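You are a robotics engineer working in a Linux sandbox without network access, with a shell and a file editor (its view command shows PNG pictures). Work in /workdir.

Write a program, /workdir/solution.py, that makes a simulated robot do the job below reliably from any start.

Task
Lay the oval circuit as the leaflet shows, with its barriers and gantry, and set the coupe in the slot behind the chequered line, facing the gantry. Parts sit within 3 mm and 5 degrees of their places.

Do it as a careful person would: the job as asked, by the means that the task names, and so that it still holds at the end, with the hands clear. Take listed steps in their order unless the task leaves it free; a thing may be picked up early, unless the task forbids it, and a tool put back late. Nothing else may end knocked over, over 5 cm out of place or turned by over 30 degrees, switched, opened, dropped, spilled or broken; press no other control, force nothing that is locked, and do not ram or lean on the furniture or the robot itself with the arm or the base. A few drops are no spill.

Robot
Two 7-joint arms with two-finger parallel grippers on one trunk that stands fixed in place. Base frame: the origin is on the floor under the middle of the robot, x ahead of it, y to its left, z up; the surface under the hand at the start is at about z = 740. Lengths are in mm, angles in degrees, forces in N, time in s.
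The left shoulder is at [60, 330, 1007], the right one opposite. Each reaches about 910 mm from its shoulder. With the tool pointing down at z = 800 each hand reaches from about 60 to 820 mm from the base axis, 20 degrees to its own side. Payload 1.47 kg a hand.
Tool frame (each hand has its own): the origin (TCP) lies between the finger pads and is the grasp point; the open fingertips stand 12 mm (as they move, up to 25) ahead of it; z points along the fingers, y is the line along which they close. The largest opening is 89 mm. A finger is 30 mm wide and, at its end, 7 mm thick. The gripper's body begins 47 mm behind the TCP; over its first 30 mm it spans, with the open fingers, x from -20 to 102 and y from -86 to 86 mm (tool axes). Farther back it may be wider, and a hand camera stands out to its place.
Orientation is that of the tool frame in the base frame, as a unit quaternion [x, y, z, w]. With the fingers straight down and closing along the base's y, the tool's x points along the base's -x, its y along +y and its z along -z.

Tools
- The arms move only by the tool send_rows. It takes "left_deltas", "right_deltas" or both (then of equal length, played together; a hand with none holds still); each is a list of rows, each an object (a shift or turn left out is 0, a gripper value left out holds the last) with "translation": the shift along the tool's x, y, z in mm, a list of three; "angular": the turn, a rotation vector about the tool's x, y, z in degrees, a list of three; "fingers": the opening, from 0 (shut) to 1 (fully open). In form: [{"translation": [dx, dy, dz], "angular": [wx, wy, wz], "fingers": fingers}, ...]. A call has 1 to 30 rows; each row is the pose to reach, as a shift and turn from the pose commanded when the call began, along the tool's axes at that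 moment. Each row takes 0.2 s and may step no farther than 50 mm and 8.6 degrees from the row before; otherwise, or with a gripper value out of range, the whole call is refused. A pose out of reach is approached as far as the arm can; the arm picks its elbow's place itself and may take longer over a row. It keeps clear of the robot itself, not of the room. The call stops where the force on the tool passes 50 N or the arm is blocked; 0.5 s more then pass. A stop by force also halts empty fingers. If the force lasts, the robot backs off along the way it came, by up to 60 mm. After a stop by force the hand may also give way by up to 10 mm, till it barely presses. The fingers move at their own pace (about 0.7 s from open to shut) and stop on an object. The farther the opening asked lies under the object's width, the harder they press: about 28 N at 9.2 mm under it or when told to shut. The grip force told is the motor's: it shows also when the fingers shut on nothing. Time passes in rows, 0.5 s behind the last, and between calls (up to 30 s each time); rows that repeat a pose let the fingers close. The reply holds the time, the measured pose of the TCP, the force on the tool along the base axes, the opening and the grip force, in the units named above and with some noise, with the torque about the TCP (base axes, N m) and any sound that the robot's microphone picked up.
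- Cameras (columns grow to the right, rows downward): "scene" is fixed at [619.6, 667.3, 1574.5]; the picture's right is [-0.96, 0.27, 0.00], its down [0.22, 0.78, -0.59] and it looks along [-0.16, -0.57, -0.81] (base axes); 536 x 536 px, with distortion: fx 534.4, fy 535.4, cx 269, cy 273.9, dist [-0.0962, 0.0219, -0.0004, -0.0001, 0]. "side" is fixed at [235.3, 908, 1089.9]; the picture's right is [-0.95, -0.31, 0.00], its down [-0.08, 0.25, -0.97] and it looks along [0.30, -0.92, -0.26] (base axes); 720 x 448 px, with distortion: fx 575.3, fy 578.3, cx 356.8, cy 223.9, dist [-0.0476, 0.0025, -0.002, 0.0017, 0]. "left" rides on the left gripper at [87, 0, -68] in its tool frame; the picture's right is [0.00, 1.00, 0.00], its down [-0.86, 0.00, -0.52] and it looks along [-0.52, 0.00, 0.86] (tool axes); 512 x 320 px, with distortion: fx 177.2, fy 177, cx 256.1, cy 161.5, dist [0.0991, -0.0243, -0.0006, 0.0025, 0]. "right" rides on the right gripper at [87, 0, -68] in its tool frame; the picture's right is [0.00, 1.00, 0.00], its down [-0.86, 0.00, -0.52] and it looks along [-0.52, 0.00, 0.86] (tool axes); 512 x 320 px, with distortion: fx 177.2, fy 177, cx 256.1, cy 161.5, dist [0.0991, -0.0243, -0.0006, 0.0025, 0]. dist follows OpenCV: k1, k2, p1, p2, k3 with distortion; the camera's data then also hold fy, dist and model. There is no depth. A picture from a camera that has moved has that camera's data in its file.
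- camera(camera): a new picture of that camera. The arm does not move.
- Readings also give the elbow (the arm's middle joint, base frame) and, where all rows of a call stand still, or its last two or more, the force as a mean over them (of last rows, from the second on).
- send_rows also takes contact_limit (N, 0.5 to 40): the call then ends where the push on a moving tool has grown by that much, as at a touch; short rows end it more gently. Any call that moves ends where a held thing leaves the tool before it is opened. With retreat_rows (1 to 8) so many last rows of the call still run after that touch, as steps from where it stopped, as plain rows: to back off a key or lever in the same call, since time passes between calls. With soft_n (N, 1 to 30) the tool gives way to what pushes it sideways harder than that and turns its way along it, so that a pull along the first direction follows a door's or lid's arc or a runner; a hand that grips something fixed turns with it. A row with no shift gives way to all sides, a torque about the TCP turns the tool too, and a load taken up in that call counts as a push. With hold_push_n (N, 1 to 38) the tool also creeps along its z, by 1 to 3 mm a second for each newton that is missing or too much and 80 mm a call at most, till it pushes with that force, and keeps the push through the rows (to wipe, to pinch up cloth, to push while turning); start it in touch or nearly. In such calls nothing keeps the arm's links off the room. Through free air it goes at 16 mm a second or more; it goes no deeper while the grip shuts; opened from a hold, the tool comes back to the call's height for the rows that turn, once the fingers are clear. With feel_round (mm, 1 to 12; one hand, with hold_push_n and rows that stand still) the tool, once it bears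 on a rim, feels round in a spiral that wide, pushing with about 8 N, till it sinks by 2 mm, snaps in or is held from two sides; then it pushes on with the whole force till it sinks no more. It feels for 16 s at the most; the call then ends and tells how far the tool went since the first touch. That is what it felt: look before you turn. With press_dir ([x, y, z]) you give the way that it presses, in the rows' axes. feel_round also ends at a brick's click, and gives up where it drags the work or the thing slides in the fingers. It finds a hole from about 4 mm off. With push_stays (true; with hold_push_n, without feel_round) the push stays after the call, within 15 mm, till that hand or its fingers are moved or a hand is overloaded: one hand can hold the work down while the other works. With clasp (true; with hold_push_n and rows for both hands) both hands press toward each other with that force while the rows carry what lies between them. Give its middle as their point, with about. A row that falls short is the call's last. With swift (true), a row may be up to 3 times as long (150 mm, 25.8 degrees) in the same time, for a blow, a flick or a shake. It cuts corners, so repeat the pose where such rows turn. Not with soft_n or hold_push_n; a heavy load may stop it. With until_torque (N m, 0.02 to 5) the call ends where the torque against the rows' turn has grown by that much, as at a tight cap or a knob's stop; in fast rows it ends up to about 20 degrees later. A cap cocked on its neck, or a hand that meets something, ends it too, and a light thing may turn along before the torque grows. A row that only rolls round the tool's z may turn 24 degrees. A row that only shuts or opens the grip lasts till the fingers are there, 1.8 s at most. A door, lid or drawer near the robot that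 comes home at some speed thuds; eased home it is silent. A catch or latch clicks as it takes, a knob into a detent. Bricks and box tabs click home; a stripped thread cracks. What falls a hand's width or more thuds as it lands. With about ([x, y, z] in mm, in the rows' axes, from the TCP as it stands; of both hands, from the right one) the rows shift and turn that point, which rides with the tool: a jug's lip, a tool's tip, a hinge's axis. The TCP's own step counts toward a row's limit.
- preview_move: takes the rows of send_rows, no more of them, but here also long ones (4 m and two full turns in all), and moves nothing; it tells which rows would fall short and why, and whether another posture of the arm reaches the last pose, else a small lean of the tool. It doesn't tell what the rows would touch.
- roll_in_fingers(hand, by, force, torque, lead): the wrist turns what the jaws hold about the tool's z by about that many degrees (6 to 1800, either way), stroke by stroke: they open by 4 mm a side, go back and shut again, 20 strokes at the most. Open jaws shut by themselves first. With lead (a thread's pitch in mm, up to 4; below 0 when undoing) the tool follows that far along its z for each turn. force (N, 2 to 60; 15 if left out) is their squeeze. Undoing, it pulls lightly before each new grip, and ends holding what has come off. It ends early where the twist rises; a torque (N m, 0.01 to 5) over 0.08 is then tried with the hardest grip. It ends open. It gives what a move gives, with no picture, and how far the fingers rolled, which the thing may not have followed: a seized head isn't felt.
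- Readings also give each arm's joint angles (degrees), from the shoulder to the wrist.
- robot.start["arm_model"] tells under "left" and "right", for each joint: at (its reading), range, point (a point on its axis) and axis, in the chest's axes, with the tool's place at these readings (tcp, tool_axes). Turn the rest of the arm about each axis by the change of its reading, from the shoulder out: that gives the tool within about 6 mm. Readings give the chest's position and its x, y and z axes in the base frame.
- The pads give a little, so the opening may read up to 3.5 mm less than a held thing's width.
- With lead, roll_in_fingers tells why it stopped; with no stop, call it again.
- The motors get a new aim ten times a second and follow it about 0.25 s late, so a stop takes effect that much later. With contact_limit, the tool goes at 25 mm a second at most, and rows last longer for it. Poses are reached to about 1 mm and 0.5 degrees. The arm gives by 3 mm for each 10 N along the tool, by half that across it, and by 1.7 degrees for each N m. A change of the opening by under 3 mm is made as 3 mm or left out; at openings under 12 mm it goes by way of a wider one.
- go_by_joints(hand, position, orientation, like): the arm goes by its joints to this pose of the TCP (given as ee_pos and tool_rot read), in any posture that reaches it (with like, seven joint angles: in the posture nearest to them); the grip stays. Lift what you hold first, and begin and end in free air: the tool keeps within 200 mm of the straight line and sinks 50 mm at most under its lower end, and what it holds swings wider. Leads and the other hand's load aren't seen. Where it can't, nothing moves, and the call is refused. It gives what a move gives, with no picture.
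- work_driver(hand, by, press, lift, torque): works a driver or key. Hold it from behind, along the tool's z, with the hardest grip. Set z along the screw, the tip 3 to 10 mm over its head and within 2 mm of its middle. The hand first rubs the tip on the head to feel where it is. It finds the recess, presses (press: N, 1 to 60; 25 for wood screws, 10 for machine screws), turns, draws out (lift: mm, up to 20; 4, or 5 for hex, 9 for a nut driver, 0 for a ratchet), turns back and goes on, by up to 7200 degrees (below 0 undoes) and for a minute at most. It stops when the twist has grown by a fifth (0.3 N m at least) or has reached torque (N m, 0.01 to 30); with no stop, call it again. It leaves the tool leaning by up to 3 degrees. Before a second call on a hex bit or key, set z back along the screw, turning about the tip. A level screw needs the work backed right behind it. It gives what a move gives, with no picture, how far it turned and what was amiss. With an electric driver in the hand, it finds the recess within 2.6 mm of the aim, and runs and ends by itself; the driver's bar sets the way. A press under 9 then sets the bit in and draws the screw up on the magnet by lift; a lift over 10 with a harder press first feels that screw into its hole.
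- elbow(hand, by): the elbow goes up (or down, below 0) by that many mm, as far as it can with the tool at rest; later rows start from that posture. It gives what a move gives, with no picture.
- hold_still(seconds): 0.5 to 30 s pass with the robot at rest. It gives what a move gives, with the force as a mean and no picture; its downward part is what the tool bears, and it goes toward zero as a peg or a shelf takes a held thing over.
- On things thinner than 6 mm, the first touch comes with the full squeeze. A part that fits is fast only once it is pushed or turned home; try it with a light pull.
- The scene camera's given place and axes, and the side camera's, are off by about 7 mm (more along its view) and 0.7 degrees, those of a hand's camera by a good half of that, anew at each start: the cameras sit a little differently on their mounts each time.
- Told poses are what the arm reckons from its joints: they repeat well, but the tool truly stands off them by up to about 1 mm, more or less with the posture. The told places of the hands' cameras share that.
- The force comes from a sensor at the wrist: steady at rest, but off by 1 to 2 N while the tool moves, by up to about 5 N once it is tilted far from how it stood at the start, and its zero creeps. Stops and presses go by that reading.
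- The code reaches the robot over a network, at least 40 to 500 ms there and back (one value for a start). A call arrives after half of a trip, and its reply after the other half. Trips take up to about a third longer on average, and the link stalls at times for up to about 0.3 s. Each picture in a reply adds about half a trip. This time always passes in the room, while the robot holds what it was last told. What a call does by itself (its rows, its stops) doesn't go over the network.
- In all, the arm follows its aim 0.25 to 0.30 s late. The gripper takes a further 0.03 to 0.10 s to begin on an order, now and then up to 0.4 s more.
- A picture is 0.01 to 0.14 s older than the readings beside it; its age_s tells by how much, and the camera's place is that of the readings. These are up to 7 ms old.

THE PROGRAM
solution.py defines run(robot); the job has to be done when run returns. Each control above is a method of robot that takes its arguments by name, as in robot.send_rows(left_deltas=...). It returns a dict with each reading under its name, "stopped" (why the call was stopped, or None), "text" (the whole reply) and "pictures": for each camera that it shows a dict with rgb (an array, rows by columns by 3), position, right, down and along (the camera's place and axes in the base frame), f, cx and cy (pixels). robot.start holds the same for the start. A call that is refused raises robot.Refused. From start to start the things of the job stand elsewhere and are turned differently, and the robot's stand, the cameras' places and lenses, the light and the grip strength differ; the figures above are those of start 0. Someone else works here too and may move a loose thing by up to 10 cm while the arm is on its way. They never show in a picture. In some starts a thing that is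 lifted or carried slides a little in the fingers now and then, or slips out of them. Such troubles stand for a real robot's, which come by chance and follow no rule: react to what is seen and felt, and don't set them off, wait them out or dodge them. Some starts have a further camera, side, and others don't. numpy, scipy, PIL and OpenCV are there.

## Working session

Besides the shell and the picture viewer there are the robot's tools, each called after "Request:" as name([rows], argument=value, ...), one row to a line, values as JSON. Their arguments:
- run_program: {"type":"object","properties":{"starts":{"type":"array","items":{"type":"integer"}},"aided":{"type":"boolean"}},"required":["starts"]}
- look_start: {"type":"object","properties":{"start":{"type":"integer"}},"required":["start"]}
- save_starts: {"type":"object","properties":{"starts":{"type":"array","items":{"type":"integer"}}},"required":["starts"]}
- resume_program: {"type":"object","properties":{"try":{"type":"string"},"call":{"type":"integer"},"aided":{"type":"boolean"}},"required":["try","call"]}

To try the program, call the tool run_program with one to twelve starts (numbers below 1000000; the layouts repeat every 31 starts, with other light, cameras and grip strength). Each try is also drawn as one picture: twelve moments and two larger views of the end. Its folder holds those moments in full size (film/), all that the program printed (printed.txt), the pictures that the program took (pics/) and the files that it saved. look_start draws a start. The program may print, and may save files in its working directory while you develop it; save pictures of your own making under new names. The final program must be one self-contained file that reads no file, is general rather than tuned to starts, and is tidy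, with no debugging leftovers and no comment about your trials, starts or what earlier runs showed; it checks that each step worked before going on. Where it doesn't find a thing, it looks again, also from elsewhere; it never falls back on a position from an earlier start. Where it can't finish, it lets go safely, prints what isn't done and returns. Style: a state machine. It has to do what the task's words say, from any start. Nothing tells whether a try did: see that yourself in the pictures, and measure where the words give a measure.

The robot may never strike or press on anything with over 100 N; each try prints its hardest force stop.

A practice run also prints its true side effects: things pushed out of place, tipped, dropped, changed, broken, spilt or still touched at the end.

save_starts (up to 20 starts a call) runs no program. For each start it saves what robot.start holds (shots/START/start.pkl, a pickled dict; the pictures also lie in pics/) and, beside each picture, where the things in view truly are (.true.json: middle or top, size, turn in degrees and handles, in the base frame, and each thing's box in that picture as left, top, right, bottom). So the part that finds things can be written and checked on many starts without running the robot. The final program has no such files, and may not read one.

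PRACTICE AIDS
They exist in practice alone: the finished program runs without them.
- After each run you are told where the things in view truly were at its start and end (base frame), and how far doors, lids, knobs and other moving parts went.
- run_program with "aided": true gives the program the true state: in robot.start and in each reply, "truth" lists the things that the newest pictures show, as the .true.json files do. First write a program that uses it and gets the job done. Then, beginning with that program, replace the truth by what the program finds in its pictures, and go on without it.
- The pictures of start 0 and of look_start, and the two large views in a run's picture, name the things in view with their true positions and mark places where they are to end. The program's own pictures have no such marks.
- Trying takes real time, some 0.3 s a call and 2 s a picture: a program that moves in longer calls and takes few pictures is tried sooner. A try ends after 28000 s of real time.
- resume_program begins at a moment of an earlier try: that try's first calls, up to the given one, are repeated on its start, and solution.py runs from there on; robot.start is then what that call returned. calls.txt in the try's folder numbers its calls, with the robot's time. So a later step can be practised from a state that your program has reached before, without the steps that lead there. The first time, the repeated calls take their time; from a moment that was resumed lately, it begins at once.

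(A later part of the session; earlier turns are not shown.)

```bash
cd /workdir && cat src/a_geometry.py src/b_models.py
```

```text
import copy
import functools
import itertools
from collections import namedtuple

import cv2
import numpy as np
from scipy.ndimage import gaussian_filter1d, map_coordinates
from scipy.optimize import least_squares
from scipy.spatial import ConvexHull, cKDTree
from scipy.spatial.transform import Rotation


# ---------------------------------------------------------------- poses (4 x 4, mm and degrees)

def rigid(rotation, shift):
    pose = np.eye(4)
    pose[:3, :3], pose[:3, 3] = rotation, shift
    return pose


def frame(x=0.0, y=0.0, z=0.0, yaw=0.0, pitch=0.0, roll=0.0):
    return rigid(Rotation.from_euler("ZYX", [yaw, pitch, roll], degrees=True).as_matrix(), [x, y, z])


def inverse(pose):
    return rigid(pose[:3, :3].T, -pose[:3, :3].T @ pose[:3, 3])


def apply(pose, points):
    return np.asarray(points) @ pose[:3, :3].T + pose[:3, 3]


def nudge(step):
    """The pose made of a shift and a rotation vector."""
    return rigid(Rotation.from_rotvec(step[3:], degrees=True).as_matrix(), step[:3])


def step_between(first, second):
    """The shift and rotation vector from one pose to another, in the first one's axes."""
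    change = inverse(first) @ second
    return np.r_[change[:3, 3], Rotation.from_matrix(change[:3, :3]).as_rotvec(degrees=True)]


def gap_between(first, second):
    """Distance and angle between two poses."""
    step = step_between(first, second)
    return np.linalg.norm(step[:3]), np.linalg.norm(step[3:])


def yaw_of(pose):
    return np.degrees(np.arctan2(pose[1, 0], pose[0, 0]))


def tilt_of(pose):
    return np.degrees(np.arccos(np.clip(pose[2, 2], -1, 1)))


def wrap(angle):
    return (angle + 180) % 360 - 180


def raised(pose, by):
    return rigid(pose[:3, :3], pose[:3, 3] + [0, 0, by])


def levelled(pose, z):
    return frame(pose[0, 3], pose[1, 3], z, yaw_of(pose))


# ---------------------------------------------------------------- the set's parts
# Each part's frame lies in the middle of its underside; the fingers close along its y.

Solid = namedtuple("Solid", "points faces normals offsets caps")

DARK, SLOT, WHITE, RAIL, RED, YELLOW, ORANGE, BLACK, TEAL, LETTERING = range(10)
PALETTE = np.float32([[78, 80, 86], [25, 27, 29], [215, 212, 205], [170, 165, 155], [165, 60, 55],
                      [175, 145, 40], [185, 92, 40], [40, 38, 36], [55, 105, 118], [160, 170, 170]])
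MAT_COLOUR = np.float32([88, 150, 100])

TRACK_HEIGHT = 10.0
HALF_WIDTH = 27.9
CURVE_RADIUS = 85.0
SHORT_LENGTH = 65.0
BARRIER_RADIUS = 113.4
BARRIER_HOLE = (37.1, 11.45)
GANTRY_PEGS = (46.0, 23.5)
COUPE_PLACE = -12.8


def prism(outline, bottom, top):
    """An upright solid on a counter-clockwise outline."""
    outline = np.array(outline, float)
    count = len(outline)
    points = np.vstack([np.c_[outline, np.full(count, z)] for z in (bottom, top)])
    edges = np.roll(outline, -1, 0) - outline
    normals = np.c_[edges[:, 1], -edges[:, 0], np.zeros(count)] / np.hypot(*edges.T)[:, None]
    normals = np.vstack([normals, [0, 0, -1], [0, 0, 1]])
    faces = [[i, (i + 1) % count, (i + 1) % count + count, i + count] for i in range(count)]
    faces += [list(range(count)), list(range(count, 2 * count))]
    offsets = np.array([normal @ points[face[0]] for normal, face in zip(normals, faces)])
    return Solid(points, faces, normals, offsets, 2)


def hull(points):
    shape = ConvexHull(np.array(points, float))
    return Solid(shape.points, list(shape.simplices), shape.equations[:, :3], -shape.equations[:, 3], 0)


def box(x, y, z):
    (x0, x1), (y0, y1) = sorted(x), sorted(y)
    return prism([(x0, y0), (x1, y0), (x1, y1), (x0, y1)], *sorted(z))


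def arc(radius, first, last, count, centre):
    """Points on a circle round (0, centre); the angles count from the lowest point."""
    angles = np.radians(np.linspace(first, last, count))
    return list(zip(radius * np.sin(angles), centre - radius * np.cos(angles)))


def along_arc(radius, angle, z):
    return frame(0, radius, z, angle) @ frame(0, -radius)


def disc(x, y, radius):
    return [(x + radius * np.cos(a), y + radius * np.sin(a)) for a in np.arange(10) * np.pi / 5]


def peg(x, y):
    return prism(disc(x, y, 1.9), TRACK_HEIGHT, TRACK_HEIGHT + 7.5)


def track_solids(ends, right_edge=(), left_edge=()):
    """A piece of track; each end's frame points outward and has a dovetail tab and a socket."""
    end = [(-0.3, -HALF_WIDTH), (-0.3, 13.5), (-7.6, 11.3), (-7.6, 23.7), (-0.3, 21.5), (-0.3, HALF_WIDTH)]
    tab = [(0, -21, 0), (0, -14, 0), (7, -23, 0), (7, -12, 0), (0, -21, 7), (0, -14, 7), (7, -23, 7), (7, -12, 7),
           (0, -19.5, 9.8), (0, -15.5, 9.8), (5, -20.5, 9.8), (5, -14.5, 9.8)]
    front, back = (list(apply(pose, np.c_[end, np.zeros(len(end))])[:, :2]) for pose in ends)
    outline = front + list(left_edge) + back + list(right_edge)
    return [prism(outline, 0, TRACK_HEIGHT)] + [hull(apply(pose, tab)) for pose in ends]


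def paint_track(across, z, normal):
    paint = np.full(len(z), DARK, np.uint8)
    top = (normal[:, 2] > 0.99) & (abs(z - TRACK_HEIGHT) < 0.1)
    across = abs(across)
    paint[top & (across < 1.55)] = SLOT
    paint[top & (abs(across - 7.4) < 0.47)] = RAIL
    paint[top & (abs(across - 26.3) < 0.82)] = WHITE
    paint[abs(normal[:, 2]) < 0.1] = BLACK
    return paint, top


def paint_short(x, y, z, normal):
    return paint_track(y, z, normal)[0]


def paint_curve(x, y, z, normal):
    radius = np.hypot(x, CURVE_RADIUS - y)
    paint, top = paint_track(radius - CURVE_RADIUS, z, normal)
    block = np.rint(np.degrees(np.arctan2(x, CURVE_RADIUS - y)) / 6.8)
    kerb = top & (radius > 59.5) & (radius < 65) & (abs(block) < 5)
    paint[kerb] = np.where(block[kerb] % 2, WHITE, RED)
    return paint


def paint_terminal(x, y, z, normal):
    paint, top = paint_track(y, z, normal)
    chequer = top & (abs(x - 29) < 4) & (abs(abs(y) - 16.8) < 8)
    light = (((abs(y) - 8.8) // 4 + (y > 0) + (x > 29)) % 2) == 0
    paint[chequer] = np.where(light[chequer], WHITE, SLOT)
    paint[top & (((abs(x + 20) < 13.2) & (abs(y + 17.7) < 2.9)) | ((abs(x - 0.8) < 4.8) & (abs(y + 18) < 1.9)))] = LETTERING
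    paint[(y > HALF_WIDTH - 0.2) & (abs(x + 10) < 40.2)] = TEAL
    lid = (normal[:, 2] > 0.99) & (z > 20)
    paint[lid & (abs(x + 11) < 24.7) & (abs(y - 50.2) < 2.3) & (abs(x + 9.3) > 1.5)] = LETTERING
    for socket, colour in ((-34.3, RED), (12, BLACK)):
        paint[lid & (abs(np.hypot(x - socket, y - 37) - 3.1) < 1.3)] = colour
    return paint


def paint_barrier(x, y, z, normal):
    paint = np.full(len(z), WHITE, np.uint8)
    wall = (abs(np.hypot(x, BARRIER_RADIUS - y) - BARRIER_RADIUS) < 1.4) & (abs(normal[:, 1]) > 0.8)
    paint[wall & (abs(abs(z - 9.1) - 3) < 1.5)] = RED
    paint[(abs(normal[:, 2]) > 0.9) & (np.hypot(abs(x) - BARRIER_HOLE[0], y - BARRIER_HOLE[1]) < 2.3)] = BLACK
    return paint


def paint_gantry(x, y, z, normal):
    paint = np.full(len(z), YELLOW, np.uint8)
    panel = (abs(normal[:, 0]) > 0.9) & (abs(y) < 19) & (abs(z - 47.9) < 4.9)
    paint[panel] = BLACK
    paint[(abs(x) > 5.95) & (z > 41)] = RED
    paint[(normal[:, 2] < -0.9) & (np.hypot(x, abs(y) - GANTRY_PEGS[1]) < 2.3)] = BLACK
    return paint


def paint_coupe(x, y, z, normal):
    paint = np.full(len(z), ORANGE, np.uint8)
    y, upper = abs(y), normal[:, 2] > 0.5
    paint[upper & (abs(y - 2.05) < 1.3) & (x < 34.3)] = BLACK
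    paint[upper & (y < 7.7) & ((abs(x + 19.05) < 3.75) | (abs(x - 0.5) < 3))] = BLACK
    paint[upper & (y < 3.3) & (abs(x + 8) < 3.4)] = WHITE
    paint[upper & (y < 1.4) & (abs(x + 8) < 2.1)] = DARK
    paint[(y > 8) & (y < 10.2) & (abs(x + 11) < 10) & (abs(z - 15.3) < 1.5) & ~upper] = BLACK
    wheel = np.minimum(np.hypot(x + 20.3, z - 5.7) / 5.7, np.hypot(x - 18.7, z - 5.2) / 5.2)
    paint[(y > 11) & (wheel < 1.03)] = BLACK
    paint[(y > 14) & (wheel < 0.6)] = DARK
    paint[normal[:, 2] < -0.95] = BLACK
    return paint


def mirrored(points):
    return [(x, side * y, z) for x, y, z in points for side in (1, -1)]


def coupe_solids():
    sections = [(-35, 11.5, 4, 10.8), (-31, 13.5, 3.3, 12.6), (-21, 16.3, 3, 14), (13, 16.3, 3, 13.3),
                (25, 15, 3, 12.1), (31, 12.5, 3.3, 10.2), (35, 7.5, 4, 7.6)]
    body = [point for x, half, low, high in sections
            for point in ((x, half - 1, low), (x, half, low + 1.5), (x, half, high - 2.5), (x, half - 2.8, high))]
    cabin = [(-31, 9, 12.6), (-22.8, 8.2, 15.6), (-15.3, 8.2, 18.4), (-9, 8.2, 19.6), (-2.5, 8.2, 18.9),
             (3.5, 9.5, 13.3), (-15, 10.3, 13), (-2, 10.3, 13)]
    wheels = [hull([(x, side * y, z) for x, z in disc(axle, radius, radius) for y in (11.5, 16.3)])
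              for axle, radius in ((-20.3, 5.7), (18.7, 5.2)) for side in (1, -1)]
    return [hull(mirrored(body)), hull(mirrored(cabin))] + wheels


def barrier_solids():
    wall = (arc(BARRIER_RADIUS + 1.2, -24, 24, 17, BARRIER_RADIUS) + arc(BARRIER_RADIUS - 1.2, 24, -24, 17, BARRIER_RADIUS))
    x, y = BARRIER_HOLE
    return [prism(wall, 0, 16)] + [box((side * x - 4.5, side * x + 4.5), (y - 4.6, y + 4.6), (0, 14)) for side in (1, -1)]


def gantry_solids():
    solids = [box((-5.85, 5.85), (-28.25, 28.25), (40.7, 55.9))]
    solids += [hull([(x, y, z) for y, z in disc(lamp, 47.9, 2.6) for x in (-6.4, 6.4)]) for lamp in (-13.5, -4.5, 4.5, 13.5)]
    for y in (GANTRY_PEGS[1], -GANTRY_PEGS[1]):
        solids += [box((-3.8, 3.8), (y - 3.4, y + 3.4), (9.8, 40.7)), box((-9.7, 9.7), (y - 4.4, y + 4.4), (0, 9.8))]
    return solids


def surface_points(solid, spacing=2.5):
    """Points along a solid's edges and, for a prism, over its top."""
    points = []
    for face in solid.faces:
        for first, second in zip(solid.points[face], np.roll(solid.points[face], 1, 0)):
            points.append(np.linspace(first, second, int(np.linalg.norm(second - first) / spacing) + 2))
    if solid.caps:
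        top = solid.points[solid.faces[-1]]
        outline = np.float32(top[:, :2])
        points += [[(x, y, top[0, 2])] for x in np.arange(*np.sort(top[:, 0])[[0, -1]], 2 * spacing)
                   for y in np.arange(*np.sort(top[:, 1])[[0, -1]], 2 * spacing) if cv2.pointPolygonTest(outline, (x, y), False) > 0]
    points = np.vstack(points)
    return points[np.unique(np.rint(points / spacing * 1.5), axis=0, return_index=True)[1]]


class Model:
    """A part's shape and paint."""

    def __init__(self, name, solids, paint, ends=()):
        self.name, self.solids, self.paint, self.ends = name, solids, paint, ends
        self.corners = np.vstack([solid.points for solid in solids])
        self.normals = np.vstack([solid.normals for solid in solids]).astype(np.float32)
        self.cloud = np.vstack([surface_points(solid) for solid in solids])
        self.middle = (self.corners.min(0) + self.corners.max(0)) / 2


def straight_ends(length):
    return frame(length / 2), frame(-length / 2, yaw=180)


CURVE_ENDS = tuple(frame(0, CURVE_RADIUS, yaw=45 * side) @ frame(0, -CURVE_RADIUS, yaw=90 - 90 * side) for side in (1, -1))
CURVE = Model("curve", track_solids(CURVE_ENDS, arc(CURVE_RADIUS + HALF_WIDTH, -45, 45, 25, CURVE_RADIUS)[1:-1],
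                                    arc(CURVE_RADIUS - HALF_WIDTH, 45, -45, 19, CURVE_RADIUS)[1:-1])
              + [peg(*point) for point in arc(108.5, -20, 20, 2, CURVE_RADIUS)], paint_curve, CURVE_ENDS)
SHORT = Model("short straight", track_solids(straight_ends(SHORT_LENGTH)), paint_short, straight_ends(SHORT_LENGTH))
TERMINAL = Model("terminal track", track_solids(straight_ends(2 * SHORT_LENGTH)) + [box((-49.3, 29.3), (HALF_WIDTH, 61.3), (0, 23.7))]
                 + [peg(GANTRY_PEGS[0], side * GANTRY_PEGS[1]) for side in (1, -1)], paint_terminal, straight_ends(2 * SHORT_LENGTH))
BARRIER = Model("barrier", barrier_solids(), paint_barrier)
GANTRY = Model("gantry", gantry_solids(), paint_gantry)
COUPE = Model("coupe", coupe_solids(), paint_coupe)
```

```bash
cd /workdir && cat src/c_vision.py src/d_mat.py
```

```text
# ---------------------------------------------------------------- pictures

def blur(image, sigma):
    return cv2.GaussianBlur(image, (0, 0), sigma, borderType=cv2.BORDER_REPLICATE).reshape(image.shape)


def project(lens, points):
    """Pixels of points given in the camera's axes; lens is (fx, fy, cx, cy)."""
    return points[..., :2] / np.maximum(points[..., 2:], 1e-3) * lens[:2] + lens[2:]


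def fill(image, pixels, value):
    cv2.fillPoly(image, [np.rint(np.clip(pixels, -3e4, 3e4) * 16).astype(np.int32)], value, shift=4)


class View:
    """A picture freed of distortion, and the pose of its camera."""

    def __init__(self, picture):
        self.lens = np.array([picture["f"], picture.get("fy", picture["f"]), picture["cx"], picture["cy"]], float)
        fx, fy, cx, cy = self.lens
        matrix = np.array([[fx, 0, cx], [0, fy, cy], [0, 0, 1]])
        height, width = picture["rgb"].shape[:2]
        u, v = cv2.initUndistortRectifyMap(matrix, np.array(picture.get("dist", [0] * 5), float), None, matrix,
                                           (width, height), cv2.CV_32F)
        self.image = cv2.remap(np.float32(picture["rgb"]), u, v, cv2.INTER_CUBIC, borderMode=cv2.BORDER_REPLICATE)
        self.usable = (u > 1) & (u < width - 2) & (v > 1) & (v < height - 2)
        axes = Rotation.from_matrix(np.array([picture["right"], picture["down"], picture["along"]]).T)
        self.told = rigid(axes.as_matrix(), picture["position"])
        self.pose = self.told

    def pixels(self, points):
        return project(self.lens, apply(inverse(self.pose), points))

    def without(self, parts, margin=1):
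        """This view with the pixels that show the given parts marked as unusable."""
        mask = np.zeros(self.usable.shape, np.uint8)
        for part in parts:
            for solid in part.model.solids:
                points = apply(inverse(self.pose) @ part.pose, solid.points)
                if points[:, 2].min() > 5:
                    pixels = project(self.lens, points)
                    for face in solid.faces:
                        fill(mask, pixels[face], 1)
        view = copy.copy(self)
        view.usable = self.usable & (cv2.dilate(mask, np.ones((2 * margin + 1,) * 2, np.uint8)) == 0)
        return view


def render(model, pose, lens, shape):
    """Rows, columns, covered shares, points (in the part's axes) and normals of the pixels that show a part."""
    nearness, faces, first = np.zeros(shape, np.float32), np.zeros(shape, np.int32), 0
    for solid in model.solids:
        points = apply(pose, solid.points)
        pixels = project(lens, points)
        low = np.maximum(np.floor(pixels.min(0)), 0).astype(int)
        high = np.minimum(np.ceil(pixels.max(0)) + 1, shape[::-1]).astype(int)
        if (high > low).all():
            normals = solid.normals @ pose[:3, :3].T
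            offsets = solid.offsets + normals @ pose[:3, 3]
            sides = len(offsets) - solid.caps
            reach = np.linalg.norm(points, axis=1)
            order = sorted(np.flatnonzero(offsets < -0.5), key=lambda i: (i >= sides, -reach[solid.faces[i]].mean()))
            index = np.zeros((high - low)[::-1], np.int32)
            for i in order:
                fill(index, pixels[solid.faces[i]] - low, int(i) + 1)
            rows, cols = np.nonzero(index)
            index = index[rows, cols] - 1
            rows, cols = rows + low[1], cols + low[0]
            plane = (normals / np.minimum(offsets, -0.5)[:, None])[index]
            near = plane[:, 0] * (cols - lens[2]) / lens[0] + plane[:, 1] * (rows - lens[3]) / lens[1] + plane[:, 2]
            near = np.clip(near, 1 / points[:, 2].max(), 1 / points[:, 2].min())
            front = near > nearness[rows, cols]
            nearness[rows[front], cols[front]] = near[front]
            faces[rows[front], cols[front]] = index[front] + first
        first += len(solid.offsets)
    rows, cols = np.nonzero(nearness)
    inner = cv2.erode(np.uint8(nearness > 0), cv2.getStructuringElement(cv2.MORPH_CROSS, (3, 3)))
    rays = np.c_[(cols - lens[2]) / lens[0], (rows - lens[3]) / lens[1], np.ones(len(rows))]
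    points = apply(inverse(pose), rays / nearness[rows, cols][:, None])
    return rows, cols, 0.5 + 0.5 * inner[rows, cols], points, model.normals[faces[rows, cols]]


Comparison = namedtuple("Comparison", "hessian gradient match seen")


def compare(model, pose, view, softness, show=None):
    """Draws a part into a view; tells how well that matches and which move of the part would match better."""
    pose = inverse(view.pose) @ pose
    corners = apply(pose, model.corners)
    if corners[:, 2].min() < 15:
        return None
    pixels, margin = project(view.lens, corners), 6 + 3 * softness
    low = np.maximum(pixels.min(0) - margin, 0).astype(int)
    high = np.minimum(pixels.max(0) + margin + 1, view.usable.shape[::-1]).astype(int)
    if (high - low < 12).any():
        return None
    window = slice(low[1], high[1]), slice(low[0], high[0])
    image, usable = view.image[window], view.usable[window]
    height, width = usable.shape
    fine = 2 if softness else 3 if height * width > 12000 else 5
    lens = np.r_[view.lens[:2] * fine, (view.lens[2:] - low + 0.5) * fine - 0.5]
    rows, cols, share, points, normals = render(model, pose, lens, (height * fine, width * fine))
    cells = rows // fine * width + cols // fine

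    def layer(weights):
        return np.bincount(cells, weights * share, height * width).reshape(height, width).astype(np.float32) / fine ** 2

    cover = layer(1)
    seen = float(cover[usable].sum())
    if seen < 25:
        return None
    paint = model.paint(*points.T, normals)
    paints = np.unique(paint)
    brightness = PALETTE.mean(1)[paint] / 100
    shades = list(normals.T) + [normals[:, 2] * (points[:, 2] / model.corners[:, 2].max() - 1)]
    layers = np.dstack([layer(paint == p) for p in paints] + [layer(brightness * shade) for shade in shades])
    sharpness = np.hypot(0.6, softness)
    layers, alpha = blur(layers, sharpness), blur(cover, sharpness)[..., None]

    outside = np.float32(usable & (blur(cover, 1 + 0.7 * softness) < 0.04))[..., None]
    spread = 2 + softness
    ground = ((blur(image * outside, spread) + 0.01 * blur(image * outside, 3 * spread) + 1e-5 * MAT_COLOUR)
              / (blur(outside, spread) + 0.01 * blur(outside, 3 * spread) + 1e-5))
    mask = np.float32(usable)[..., None]
    if softness:
        image = blur(image * mask, softness) / (blur(mask, softness) + 1e-6)
    used = usable & (blur(cover, 1.2 + softness) > 0.03)
    mask = np.float32(used)[..., None]
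    norm = blur(mask, 3 + 2 * softness)[used] + 1e-6

    def detail(stack):
        return stack[used] - 0.9 * blur(stack * mask, 3 + 2 * softness)[used] / norm

    usual = np.vstack([PALETTE[paints], np.zeros((4, 3))])
    design, wanted = detail(layers), detail(image - (1 - alpha) * ground)
    weights = np.ones(len(design))
    stiffness = (0.3 + 3 * softness) * np.eye(len(usual))
    for _ in range(3):
        weighted = design.T * weights
        colours = np.linalg.solve(weighted @ design + stiffness, weighted @ wanted + stiffness @ usual)
        error = wanted - design @ colours
        size = np.linalg.norm(error, axis=1)
        noise = max(np.median(size), 4.0)
        weights = 1 / (1 + (size / (3.5 * noise)) ** 2)

    drawn = layers @ np.float32(colours)
    slope = [np.gradient(drawn, axis=axis) - ground * np.gradient(alpha, axis=axis) for axis in (1, 0)]
    place = blur(np.dstack([layer(c) for c in points.T] + [cover]), sharpness + 0.6)
    place = place[..., :3] / (place[..., 3:] + 1e-9)
    x, y, z = np.moveaxis(np.float32(apply(pose, place)), 2, 0)[..., None]
    along = [slope[0] * view.lens[0] / z, slope[1] * view.lens[1] / z]
    shift = np.float32(np.stack(along + [-(along[0] * x + along[1] * y) / z], -1) @ pose[:3, :3])
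    turn = np.cross(place[:, :, None], shift) * np.float32(np.pi / 180)
    jacobian = -detail(np.concatenate([shift, turn], -1).reshape(height, width, 18)).reshape(-1, 6)
    weighted = jacobian.T * np.repeat(weights, 3) / (3 * noise) ** 2

    actual = detail(image - ground)
    match = 1 - (error ** 2).sum() / ((actual ** 2).sum() + 1e-6)
    if show is not None: show.append((image, drawn + (1 - alpha) * ground, used, error, dict(zip(paints, colours))))  # dev
    return Comparison(weighted @ jacobian, weighted @ error.ravel(), match, seen)


Fit = namedtuple("Fit", "pose match seen")
FLAT = np.array([20, 20, 0.01, 0.01, 0.01, 30])
LYING = np.array([20, 20, 20, 2, 2, 2])
FREE = np.array([20, 20, 6, 10, 10, 30])


def fit(model, pose, views, freedom, stages=(2, 1, 0), start=None):
    """Moves a part from an expected pose till its drawing matches the views.

    freedom tells how far off that pose may be, along and about each of the part's axes.
    """
    expected, prior = pose, np.diag(1 / np.square(freedom))
    pose = pose if start is None else start
    for softness in stages:
        for _ in range(6):
            results = [r for r in (compare(model, pose, view, softness) for view in views) if r]
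            if not results:
                return Fit(pose, 0.0, 0.0)
            step = np.linalg.solve(prior + sum(r.hessian for r in results),
                                   sum(r.gradient for r in results) - prior @ step_between(expected, pose))
            step /= max(1.0, abs(step).max() / 4)
            pose = pose @ nudge(step)
            if abs(step).max() < 0.03 + 0.2 * softness:
                break
    seen = sum(r.seen for r in results)
    return Fit(pose, sum(r.match * r.seen for r in results) / seen, seen)


# ---------------------------------------------------------------- the work mat
# All places are given in the mat's frame: origin in the middle of its top, y along its length.

NOMINAL_MAT = frame(560, 0, 746)
MAT_HALF = np.array([165.0, 430.0])
MAT_THICKNESS = 6.0
GRID = 50
TABLE_EDGE = -195.0
LEAFLET_FOOT, LEAFLET_WIDTH, LEAFLET_SLOPE = 172.0, 420.0, np.radians(57)


def greenness(image):
    return (image[..., 1] - np.maximum(image[..., 0], image[..., 2])) / (image[..., 1] + 20)


def balance(view):
    """Takes the camera's brightness and colour cast out of a view, going by the mat."""
    smooth = blur(view.image, 1.5)
    mat = view.usable & (greenness(smooth) > 0.12)
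    if mat.sum() > 500:
        view.image *= MAT_COLOUR / np.median(smooth[mat], 0)


def top_down(views, maps, xs, ys, heights):
    """The views' mean, on a level raster, of the least that their maps show at these heights; 0 where none sees it."""
    layers = [np.stack(np.broadcast_arrays(xs[:, None], ys[None, :], float(z)), -1) for z in heights]
    total, weight = 0.0, 1e-3
    for view, values in zip(views, maps):
        rays = layers[0] - view.pose[:3, 3]
        pixels = [np.float32(view.pixels(points)) for points in layers]
        steep = (rays[..., 2] ** 2 / (rays ** 2).sum(-1)) ** 2
        share = steep * cv2.remap(np.float32(view.usable), pixels[0], None, cv2.INTER_NEAREST)
        total = total + share * np.min([cv2.remap(values, at, None, cv2.INTER_LINEAR) for at in pixels], 0)
        weight = weight + share
    return np.float32(total / weight)


def find_mat(views, near, reach, turns):
    """The pose, within reach of the given one, at which the mat's outline covers most green; None if unseen."""
    maps = [np.clip((greenness(blur(view.image, 1.0)) - 0.08) * 20, -0.6, 1) for view in views]
    cell, best = 3.0, (0.08, None)
    xs, ys = (np.arange(-half - reach, half + reach + 1, cell) for half in MAT_HALF)
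    size = tuple(np.rint(2 * MAT_HALF[::-1] / cell).astype(int))
    poses = [view.pose for view in views]
    for turn in turns:
        guess = near @ frame(yaw=turn)
        for view, pose in zip(views, poses):
            view.pose = inverse(guess) @ pose
        green = top_down(views, maps, xs, ys, [0])
        score = cv2.matchTemplate(green, np.ones(size[::-1], np.float32), cv2.TM_CCORR) / np.prod(size)
        i, j = np.unravel_index(score.argmax(), score.shape)
        if score[i, j] > best[0]:
            best = score[i, j], guess @ frame(i * cell - reach - cell / 2, j * cell - reach - cell / 2)
    for view, pose in zip(views, poses):
        view.pose = pose
    return best[1]


def find_leaflet(views):
    """The least and greatest y that the leaflet behind the mat may reach; a wide range if it is unseen."""
    images = [blur(view.image, 1.5) + 4 for view in views]
    maps = [np.clip((0.10 - (image[..., 0] - image[..., 2]) / image.sum(2)) / 0.03, -1, 1) for image in images]
    ys, count = np.arange(-420, 421, 4.0), int(LEAFLET_WIDTH / 4)
    paper = np.mean([top_down(views, maps, np.array([LEAFLET_FOOT + 33 + z / np.tan(LEAFLET_SLOPE)]), ys, [z])[0]
                     for z in range(15, 50, 5)], 0)
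    score = np.convolve(paper, np.ones(count) / count, "same")
    likely = ys[score > score.max() - 0.02] if score.max() > 0.5 else np.array([-100, 100])
    return likely.min() - LEAFLET_WIDTH / 2 - 10, likely.max() + LEAFLET_WIDTH / 2 + 10


def grid_samples():
    """Points on the mat's printed grid, away from its crossings, and the lines' directions there."""
    last = MAT_HALF // GRID * GRID
    points, directions = [], []
    for axis in (0, 1):
        for line in np.arange(-last[axis], last[axis] + 1, GRID):
            for along in np.arange(2.5 - last[1 - axis], last[1 - axis], 5):
                if abs((along + GRID / 2) % GRID - GRID / 2) > 4:
                    points.append((along, line, 0) if axis else (line, along, 0))
                    directions.append((1, 0, 0) if axis else (0, 1, 0))
    return np.array(points), np.array(directions)


GRID_POINTS, GRID_DIRECTIONS = grid_samples()


def trace_grid(view, light, bare, reach):
    """Grid points in view, the pixels where their lines truly run, and the directions across the lines."""
    pixels = view.pixels(GRID_POINTS)
    along = view.pixels(GRID_POINTS + GRID_DIRECTIONS) - pixels
    scale = np.linalg.norm(along, axis=1)
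    cols, rows = np.clip(pixels, 0, np.array(bare.shape[::-1]) - 1).astype(int).T
    chosen = bare[rows, cols] & (scale > 0.2) & (np.linalg.norm(GRID_POINTS - view.pose[:3, 3], axis=1) < 400)
    pixels, along = pixels[chosen], along[chosen]
    across = along[:, ::-1] * [-1, 1] / scale[chosen, None]
    offsets = np.arange(-reach - 4, reach + 4.01, 0.25)
    probes = (pixels[:, None, None] + offsets[:, None, None] * across[:, None, None]
              + np.arange(-2, 3)[:, None] * along[:, None, None])
    profile = map_coordinates(light, [probes[..., 1], probes[..., 0]], order=1, mode="nearest").mean(2)
    ridge, offsets = -gaussian_filter1d(profile, 4.5, axis=1, order=2)[:, 16:-16], offsets[16:-16]
    peak = ridge.argmax(1)
    inside = (peak > 0) & (peak < len(offsets) - 1)
    peak = np.clip(peak, 1, len(offsets) - 2)
    before, top, after = (ridge[np.arange(len(peak)), peak + k] for k in (-1, 0, 1))
    offset = offsets[peak] + 0.125 * (before - after) / np.minimum(before - 2 * top + after, -1e-9)
    good = inside & (top > 0.3 * np.median(top)) if len(top) else inside
    return GRID_POINTS[chosen][good], (pixels + offset[:, None] * across)[good], across[good]


def locate_camera(view, doubt, reaches):
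    """Corrects a view's pose by the grid; tells how far off (mm) a point near the fingers may then be."""
    bare = np.uint8(view.usable & (greenness(blur(view.image, 1.5)) > 0.12))
    bare = cv2.erode(bare, np.ones((7, 7), np.uint8), borderValue=0) > 0
    light = np.log(np.maximum(view.image.mean(2), 0) + 5)
    expected, prior = view.pose, np.diag(1 / np.repeat(doubt, 3) ** 2)
    for reach in reaches:
        points, pixels, across = trace_grid(view, light, bare, reach)
        if len(points) < 30:
            view.pose = expected
            return np.inf
        for _ in range(6):
            local = apply(inverse(view.pose), points)
            error = ((pixels - project(view.lens, local)) * across).sum(1)
            pull = across * view.lens[:2] / local[:, 2:]
            pull = np.c_[pull, -(pull * local[:, :2]).sum(1) / local[:, 2]]
            jacobian = -np.c_[pull, np.radians(np.cross(local, pull))]
            noise = max(1.48 * np.median(abs(error)), 0.08)
            weighted = jacobian.T / (1 + (error / (2 * noise)) ** 2) / (2 * noise) ** 2
            certainty = weighted @ jacobian + prior
            step = np.linalg.solve(certainty, weighted @ error - prior @ step_between(expected, view.pose))
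            view.pose = view.pose @ nudge(step)
    if noise > 0.45:
        view.pose = expected
        return np.inf
    lever = np.c_[np.eye(3), np.radians(np.cross(np.eye(3), [0, 35, 110])).T]
    return np.sqrt(np.trace(lever @ np.linalg.solve(certainty, lever.T)))
```

```bash
cd /workdir && cat src/e_finding.py src/f_arm.py
```

```text
# ---------------------------------------------------------------- finding the parts

Looks = namedtuple("Looks", "hue good rests")
UPRIGHT = frame()
LOOKS = {
    TERMINAL: Looks("grey", 0.5, [(UPRIGHT, (2, 9))]),
    CURVE: Looks("grey", 0.6, [(UPRIGHT, (2, 9))]),
    SHORT: Looks("grey", 0.6, [(UPRIGHT, (2, 9))]),
    COUPE: Looks("orange", 0.45, [(UPRIGHT, (9, 14)), (frame(z=16.3, roll=90), (10, 24)), (frame(z=16.3, roll=-90), (10, 24))]),
    GANTRY: Looks("yellow", 0.6, [(UPRIGHT, (44, 54)), (frame(z=9.7, pitch=94), (4, 10))]),
    BARRIER: Looks("pale", 0.65, [(UPRIGHT, (2, 14)), (frame(z=16, roll=-90), (9, 14)), (frame(z=1.2, roll=90), (3, 8))]),
}
SEARCH_CELL = 2.0
SEARCH_X, SEARCH_Y = np.arange(TABLE_EDGE, 280, SEARCH_CELL), np.arange(-580, 580, SEARCH_CELL)
LEVELS = np.array([-MAT_THICKNESS, 0.0, TRACK_HEIGHT])


class Part:
    """One of the set's parts, where it was last seen, and the place on the circuit that it has taken."""

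    def __init__(self, model, pose):
        self.model, self.pose, self.place = model, pose, None

    @property
    def cloud(self):
        return apply(self.pose, self.model.cloud)

    @property
    def middle(self):
        return apply(self.pose, self.model.middle)

    @property
    def toppled(self):
        return tilt_of(self.pose) > 50


def hue_map(view, hue):
    """How well each pixel's colour suits a kind of part, from 0 to 1, with narrow marks filled in."""
    image = np.maximum(blur(view.image, 0.7), 0) + 4
    red, green, blue = np.moveaxis(image / image.sum(2, keepdims=True), 2, 0)
    light, yellowness = image.mean(2), (green - blue) / np.maximum(red - blue, 0.05)

    def ramp(value, zero, one):
        return np.clip((value - zero) / (one - zero), 0, 1)

    neutral, vivid = ramp(red - blue, 0.11, 0.06), ramp(red - blue, 0.22, 0.30)
    suits = {"grey": ramp(green - (red + blue) / 2, 0.10, 0.05) * neutral * ramp(light, 150, 110),
             "pale": ramp(green - red, 0.10, 0.05) * np.max([neutral, ramp(light, 110, 85), ramp(yellowness, 0.3, 0.15)], 0),
             "yellow": vivid * ramp(yellowness, 0.5, 0.62),
             "orange": vivid * ramp(yellowness, 0.55, 0.43)}[hue]
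    size = 11 if hue == "yellow" else 5
    return cv2.morphologyEx(suits, cv2.MORPH_CLOSE, cv2.getStructuringElement(cv2.MORPH_ELLIPSE, (size, size)))


def stencil(model, pose, height):
    """Weights on a level raster round a part's origin: above 0 on what reaches this height, below 0 beside it."""
    half = int(np.linalg.norm(model.corners, axis=1).max() / SEARCH_CELL) + 6
    mask = np.zeros((4 * (2 * half + 1),) * 2, np.uint8)
    for solid in model.solids:
        points = apply(pose, solid.points)
        if points[:, 2].max() > height:
            for face in solid.faces:
                fill(mask, (points[face][:, 1::-1] / SEARCH_CELL + half + 0.5) * 4 - 0.5, 1)
    away = cv2.distanceTransform(1 - mask, cv2.DIST_L2, 3) * SEARCH_CELL / 4
    inside, beside = (cv2.resize(np.float32(area), None, fx=0.25, fy=0.25, interpolation=cv2.INTER_AREA)
                      for area in (away < 0.6, (away > 4) & (away < 10)))
    return inside / inside.sum() - 1.2 * beside / beside.sum()


def candidates(model, rest, heights, views, maps, area):
    """Poses in an area at which the views' colours suggest a part that rests in this way, the likeliest first."""
    plan = top_down(views, maps, SEARCH_X, SEARCH_Y, heights)
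    breadth = int((np.ptp(model.corners, axis=0)[:2].min() + 14) / SEARCH_CELL) | 1
    plan = cv2.morphologyEx(plan, cv2.MORPH_TOPHAT, np.ones((breadth, breadth), np.uint8))
    poses = [frame(yaw=yaw) @ rest for yaw in np.arange(0, 360, 7.5)]
    scores = np.array([cv2.filter2D(plan, -1, stencil(model, pose, heights[0]), borderType=cv2.BORDER_CONSTANT) for pose in poses])
    best, quarter, found = scores.max(0), len(poses) // 4, []
    for i, j in np.argwhere((best > 0.15) & area & (best == cv2.dilate(best, np.ones((9, 9))))):
        turns = scores[:, i, j]
        first = turns.argmax()
        second = (first + quarter + np.roll(turns, -first - quarter)[:2 * quarter + 1].argmax()) % len(poses)
        found += [(turns[k], frame(SEARCH_X[i], SEARCH_Y[j]) @ poses[k]) for k in (first, second) if turns[k] > 0.7 * turns[first]]
    return [pose for _, pose in sorted(found, key=lambda entry: -entry[0])]


def share_in_view(part, view):
    limit = np.array(view.usable.shape[::-1]) - 1
    pixels = np.rint(np.clip(view.pixels(part.cloud[::7]), 0, limit)).astype(int)
    return (view.usable[pixels[:, 1], pixels[:, 0]] & (pixels % limit > 0).all(1)).mean()


def neighbours(part, others):
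    return [other for other in others if np.linalg.norm(other.middle - part.middle) < 170]


def overlap(part, others):
    """The share of a part that lies inside other parts."""
    clouds = [other.cloud for other in neighbours(part, others)]
    return np.mean(cKDTree(np.vstack(clouds)).query(part.cloud[::3])[0] < 3.5) if clouds else 0.0


def supports(part, others):
    """The other parts that a part lies on."""
    return [other for other in neighbours(part, others) if other.middle[2] < part.middle[2] - 2
            and np.mean(cKDTree(other.cloud[:, :2]).query(part.cloud[::5, :2])[0] < 4) > 0.15]


def clear_views(part, views, others, count=2):
    """The views that show a part largest and most fully, without the other parts save those that it lies on."""
    def best(views, count):
        scores = [share_in_view(part, view) ** 2 / np.linalg.norm(part.middle - view.pose[:3, 3]) for view in views]
        return [views[i] for i in np.argsort(scores)[::-1][:count] if scores[i] > max(0.45 * max(scores), 3e-4)]

    below = supports(part, others)
    return best([view.without(other for other in others if other not in below) for view in best(views, count + 1)], count)


def measure(part, views, others, stages=(2, 1, 0)):
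    """Fits a part near its pose, as lying flat on the table, the mat or the track unless the views tell otherwise."""
    model, pose, views = part.model, part.pose, clear_views(part, views, others)
    if part.toppled:
        return fit(model, fit(model, pose, views, LYING, stages).pose, views, FREE, (1, 0))
    level = levelled(pose, LEVELS[abs(LEVELS - pose[2, 3]).argmin()])
    flat = fit(model, level, views, FLAT, stages)
    if 0.35 < flat.match < 0.8:
        shifts = ([along_arc(CURVE_RADIUS, angle, 0) for angle in (-14, -7, 7, 14)] if model is CURVE
                  else [frame(10), frame(-10), frame(0, 10), frame(0, -10)])
        flat = max([flat] + [fit(model, flat.pose @ shift, views, FLAT) for shift in shifts], key=lambda result: result.match)
    askew = tilt_of(pose) > 2 or abs(pose[2, 3] - level[2, 3]) > 2
    free = fit(model, pose if askew else flat.pose, views, FREE, (1, 0) if flat.match > 0.8 else (2, 1, 0))
    margin = 0.05 if len(views) < 2 or supports(part, others) else 0.02
    return flat if flat.match > free.match - margin else free


def plausible(part, views, others):
    """Whether a part is well in view and lies on the table, the mat, the coupe's stand or another part, but not inside one."""
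    lowest, inside = part.cloud[:, 2].min(), overlap(part, others)
    rests = -MAT_THICKNESS - 3 < lowest < (7 if part.model is COUPE else 3) or (lowest > 0 and inside > 0)
    shown = max([share_in_view(part, view) for view in clear_views(part, views, others)], default=0)
    return rests and inside < (0.5 if supports(part, others) else 0.3) and shown > 0.6


def guesses(model, count, views, known, area):
    """Parts that the views' colours suggest: first beside the known parts, then on top of them."""
    hue, _, rests = LOOKS[model]
    maps = [hue_map(view, hue) for view in views]
    beside = [values * view.without(known).usable for view, values in zip(views, maps)]
    for rest, heights in rests:
        for pose in candidates(model, rest, heights, views, beside, area)[:6 + 3 * count]:
            if overlap(Part(model, pose), known) < 0.45:
                yield Part(model, pose)
    for rest, heights in rests if known else []:
        poses = candidates(model, raised(rest, TRACK_HEIGHT), np.add(heights, TRACK_HEIGHT), views, maps, area)
        yield from itertools.islice((Part(model, pose) for pose in poses if supports(Part(model, pose), known)), 6)


def search(model, count, views, known, area, hints=(), disproved=()):
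    """Up to so many parts of one kind that the views show, apart from the known ones; hints are poses to try too."""
    good, found, sure = LOOKS[model].good, [], []
    for guess in itertools.chain(guesses(model, count, views, known, area), (Part(model, pose) for pose in hints)):
        if overlap(guess, sure) > 0.45:
            continue
        result = measure(guess, views, known, (3, 2, 1, 0))
        part = Part(model, result.pose)
        refuted = sum(other.model is model and overlap(part, [other]) > 0.8 for other in disproved) > 1
        if DEBUG: print('    ', model.name, six(guess.pose), six(result.pose), round(result.match, 2), round(result.seen), round(overlap(part, known + sure), 2), plausible(part, views, known + sure))  # dev
        if result.match > good and not refuted and plausible(part, views, known + sure):
            found.append((result.match, part))
            sure += [part] if result.match > good + 0.15 else []
            if len(sure) == count:
                return sure
    chosen = []
    for _, part in sorted(found, key=lambda entry: -entry[0]):
        if overlap(part, chosen) < 0.3:
            chosen.append(part)
    return chosen[:count]


# ---------------------------------------------------------------- the arms

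FULL_OPENING = 89.0
DOWN = frame(pitch=180)


def fingertip(opening):
    """How far the fingertips stand ahead of the TCP: the fingers swing forward as they shut."""
    return 12 + np.sqrt(55 ** 2 - (opening / 2 - 9) ** 2) - np.sqrt(55 ** 2 - (FULL_OPENING / 2 - 9) ** 2)


def hide_fingers(view, mount, opening, margin):
    """Marks the hand's own fingers in its camera's view as unusable."""
    inner, tip = opening / 2, fingertip(opening)
    pad = [(x, y, z) for x in (-15, 15) for y in (inner, inner + 7) for z in (tip, tip - 42)]
    bracket = [(x, y, z) for x in (-9, 9) for y in (inner + 5, inner + 13.5) for z in (tip - 6, tip - 42)]
    link = [(x, y, z) for x in (-18, 18) for y, z in ((inner + 2, tip - 40), (inner + 17, tip - 38), (inner + 42, tip - 62),
                                                       (inner + 42, -75), (0, -75))]
    body = [(x, y, -47) for x in (-20, 40) for y in (0, 60)]
    mask = np.zeros(view.usable.shape, np.uint8)
    for points, side in itertools.product((pad, bracket, link, body), (1, -1)):
        pixels = project(view.lens, apply(inverse(mount), np.array(points) * [1, side, 1]))
        fill(mask, cv2.convexHull(np.float32(pixels))[:, 0], 1)
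    view.usable &= cv2.dilate(mask, np.ones((2 * margin + 1,) * 2, np.uint8)) == 0


class Linkage:
    """One arm's kinematics, in the base frame."""

    def __init__(self, start, name):
        model = start["arm_model"][name]
        chest = rigid(np.array(start["chest axes"]).T, start["chest position"])
        self.zero, self.limits = np.array(model["at"]), np.array(model["range"])
        self.points = apply(chest, model["point"])
        axes = np.array(model["axis"]) @ chest[:3, :3].T
        self.axes = axes / np.linalg.norm(axes, axis=1)[:, None]
        self.tool = chest @ rigid(Rotation.from_matrix(np.array(model["tool_axes"]).T).as_matrix(), model["tcp"])

    def forward(self, joints):
        """The tool's pose, and a point on and the direction of each joint's axis."""
        turns = Rotation.from_rotvec(self.axes * (joints - self.zero)[:, None], degrees=True).as_matrix()
        rotation, shift, points, axes = np.eye(3), np.zeros(3), [], []
        for turn, point, axis in zip(turns, self.points, self.axes):
            points.append(rotation @ point + shift)
            axes.append(rotation @ axis)
            rotation = rotation @ turn
            shift = points[-1] - rotation @ point
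        return rigid(rotation, shift) @ self.tool, np.array(points), np.array(axes)

    def solve(self, pose, joints, moving=slice(None), steps=12):
        """Joint angles near the given ones that reach a pose, or None."""
        joints = np.array(joints, float)
        for _ in range(steps):
            tool, points, axes = self.forward(joints)
            error = np.r_[(pose[:3, 3] - tool[:3, 3]) / 300, Rotation.from_matrix(pose[:3, :3] @ tool[:3, :3].T).as_rotvec()]
            if abs(error).max() < 2e-3:
                return joints
            jacobian = np.vstack([np.cross(axes, tool[:3, 3] - points).T / 300, axes.T])[:, moving]
            step = jacobian.T @ np.linalg.solve(jacobian @ jacobian.T + 1e-3 * np.eye(6), error)
            joints[moving] += np.degrees(step) * min(1, 0.5 / abs(step).max())
        return None

    def upright(self, pose):
        """The posture for a pose with the elbow straight up, or None."""
        out = pose[:2, 3] - self.points[0, :2]
        joints = np.array([np.degrees(np.arctan2(out[1], out[0])) * self.axes[0, 2], 25, 0, 105, 0, 50, 0])
        tool, _, axes = self.forward(joints)
        joints[6] = wrap(yaw_of(pose) - yaw_of(tool)) * np.sign(axes[6, 2])
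        joints = self.solve(pose, joints, [0, 1, 3, 4, 5, 6], 25)
        if joints is not None:
            joints[6] = wrap(joints[6])
        return joints

    def slack(self, joints):
        """The degrees left before the nearest joint limit."""
        return min((joints - self.limits[:, 0]).min(), (self.limits[:, 1] - joints).min())


class Slipped(Exception):
    """The part in an arm's fingers has left them."""


def rows_between(start, end, pace):
    step = step_between(start, end)
    count = int(max(np.linalg.norm(step[:3]) / pace, np.linalg.norm(step[3:]) / 7)) + 1
    return [start @ nudge(step * (i + 1) / count) for i in range(count)]


class Arm:
    """Moves one arm and takes its camera's pictures. Its poses are in the mat's frame."""

    def __init__(self, robot, name):
        self.robot, self.name = robot, name
        self.side = 1 if name == "left" else -1
        self.linkage = Linkage(robot.start, name)
        self.note(robot.start)
        self.aim = self.told
        self.told_mount = inverse(self.told) @ View(robot.start["pictures"][name]).told
        self.mount = self.told_mount
        self.mat = NOMINAL_MAT
        self.drift = np.zeros(6)
        self.calibrated = False
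        self.empty_opening = None
        self.rows = []

    def note(self, reply):
        name = self.name
        self.told = rigid(Rotation.from_quat(reply[name + "_tool_rot"]).as_matrix(), reply[name + "_ee_pos"])
        self.joints = np.array(reply[name + "_joint angles"])
        self.opening, self.force = reply[name + "_opening"], np.array(reply[name + "_force"])
        self.stopped = reply.get("stopped")

    def on_mat(self, pose):
        pose = inverse(self.mat) @ pose
        return rigid(nudge(self.drift)[:3, :3] @ pose[:3, :3], pose[:3, 3] + self.drift[:3])

    def in_base(self, pose):
        return self.mat @ rigid(nudge(-self.drift)[:3, :3] @ pose[:3, :3], pose[:3, 3] - self.drift[:3])

    @property
    def pose(self):
        return self.on_mat(self.told)

    @property
    def loaded(self):
        return self.empty_opening is not None

    def keep_aim(self, aim):
        """Keeps track of the commanded pose, from which rows count; the arm stands near it unless it was halted."""
        miss = step_between(aim, self.told)
        usual = np.repeat([0.7, 0.3], 3)
        halted = self.stopped or (abs(miss) > 3 * usual).any()
        self.aim = self.told if halted else aim @ nudge(miss - np.clip(miss, -usual, usual))

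    def send(self, poses, opening=None, **options):
        """Plays one row for each pose."""
        aims, rows = [self.in_base(pose) for pose in poses], []
        for aim in aims:
            step = step_between(self.aim, aim)
            rows.append({"translation": step[:3].tolist(), "angular": step[3:].tolist()})
            if opening is not None:
                rows[-1]["fingers"] = float(np.clip(opening / FULL_OPENING, 0, 1))
        self.note(self.robot.send_rows(**{self.name + "_deltas": rows}, **options))
        self.keep_aim(aims[-1])
        if self.loaded and self.opening < self.empty_opening + 1.5:
            self.empty_opening = None
            raise Slipped

    def move(self, *poses, pace=30.0, **options):
        """Goes straight from pose to pose; tells whether it got to the last."""
        legs = zip((self.on_mat(self.aim),) + poses, poses)
        return self.follow([row for start, end in legs for row in rows_between(start, end, pace)], **options)

    def follow(self, path, **options):
        """Goes through poses that lie one row apart; tells whether it got to the last."""
        self.rows = [self.pose] + path
        for first in range(0, len(path), 26):
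            part = path[first:first + 26]
            self.send(part, **options)
            distance, angle = gap_between(self.pose, part[-1])
            if self.stopped or distance > 5 or angle > 2:
                return False
        return True

    def lower(self, by, **options):
        return self.move(raised(self.on_mat(self.aim), -by), **options)

    def settle(self, pose, point=(0, 0, 0), **options):
        """Goes to a pose, and steps sideways till a point of the tool is as near to its place as the arm's steps allow."""
        self.move(pose, **options)
        for _ in range(2):
            miss = (apply(pose, point) - apply(self.pose, point))[:2]
            if self.stopped or np.linalg.norm(miss) < 0.6:
                break
            self.move(frame(*miss * 0.75) @ self.on_mat(self.aim), **options)

    def grip(self, width):
        """Shuts the fingers hard on a part; tells whether they stopped at about its width."""
        asked = max(width - 12, 0)
        self.send([self.on_mat(self.aim)], asked)
        if max(width - 5, 2) < self.opening < width + 3:
            self.empty_opening = asked
        return self.loaded

    def open(self, opening):
        self.empty_opening = None
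        self.send([self.on_mat(self.aim)], opening)

    def last_stretch(self):
        """Poses, a little apart, that the hand went through just before it came to rest."""
        here = self.pose
        now = int(np.argmin([sum(gap_between(here, row)) for row in self.rows]))
        return [here] + rows_between(here, self.rows[max(now - 2, 0)], 8)

    def travel(self, pose):
        """Goes by the joints to a pose in free air, elbow up; tells whether it got there."""
        target = self.in_base(pose)
        joints = self.linkage.upright(target)
        if joints is None:
            return False
        try:
            self.note(self.robot.go_by_joints(hand=self.name, position=target[:3, 3].tolist(), like=joints.tolist(),
                                              orientation=Rotation.from_matrix(target[:3, :3]).as_quat().tolist()))
        except self.robot.Refused:
            return False
        self.keep_aim(target)
        return not self.stopped and gap_between(self.pose, pose)[0] < 8

    def picture(self):
        view = View(self.robot.camera(camera=self.name)["pictures"][self.name])
        hide_fingers(view, self.mount, self.opening, 2 if self.calibrated else 12)
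        balance(view)
        view.arm, view.pose = self, inverse(self.mat) @ self.told @ self.mount
        return view

    def calibration_picture(self, arms, views):
        """Takes a picture and, if the grid shows in it, calibrates with it and the earlier views; returns it in a list."""
        view = self.picture()
        shift = np.eye(4) if views else find_mat([view], np.eye(4), 45, [0])
        if shift is None:
            return []
        view.pose = inverse(shift) @ view.pose
        view.doubt = locate_camera(view, (8.0, 1.5), (14, 8, 4, 2, 1.5, 1.5))
        if view.doubt == np.inf:
            return []
        calibrate(arms, views + [view])
        return [view]

    def look(self):
        """Takes a picture, and learns from the mat's grid in it where the hand truly is."""
        view = self.picture()
        locate_camera(view, (1.0, 0.25), (4, 2, 1.5))
        reckoned, seen = inverse(self.mat) @ self.told, view.pose @ inverse(self.mount)
        turn = Rotation.from_matrix(seen[:3, :3] @ reckoned[:3, :3].T).as_rotvec(degrees=True)
        self.drift = np.r_[seen[:3, 3] - reckoned[:3, 3], turn]
        return view


def calibrate(arms, views):
    """Finds where the mat lies and how the hands' cameras truly sit, from views located on its grid."""
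    views = [view for view in views if view.doubt < 1.5]
    guess = arms[0].mat

    def unpack(values):
        fixes = {arm: nudge(values[3 + 6 * i:9 + 6 * i]) for i, arm in enumerate(arms)}
        return guess @ frame(values[0], values[1], yaw=values[2]), fixes

    def errors(values):
        mat, fixes = unpack(values)
        misses = [step_between(mat @ view.pose, view.told @ fixes[view.arm]) / np.repeat([0.7, 0.2], 3) for view in views]
        return np.concatenate(misses + [values[:3] / 50, values[3:] / np.tile(np.repeat([4, 0.5], 3), len(arms))])

    mat, fixes = unpack(least_squares(errors, np.zeros(3 + 6 * len(arms)), loss="soft_l1", f_scale=2).x)
    for arm in arms:
        arm.mat, arm.mount, arm.drift = mat, arm.told_mount @ fixes[arm], np.zeros(6)
        arm.calibrated = sum(view.arm is arm for view in views) >= 3
```

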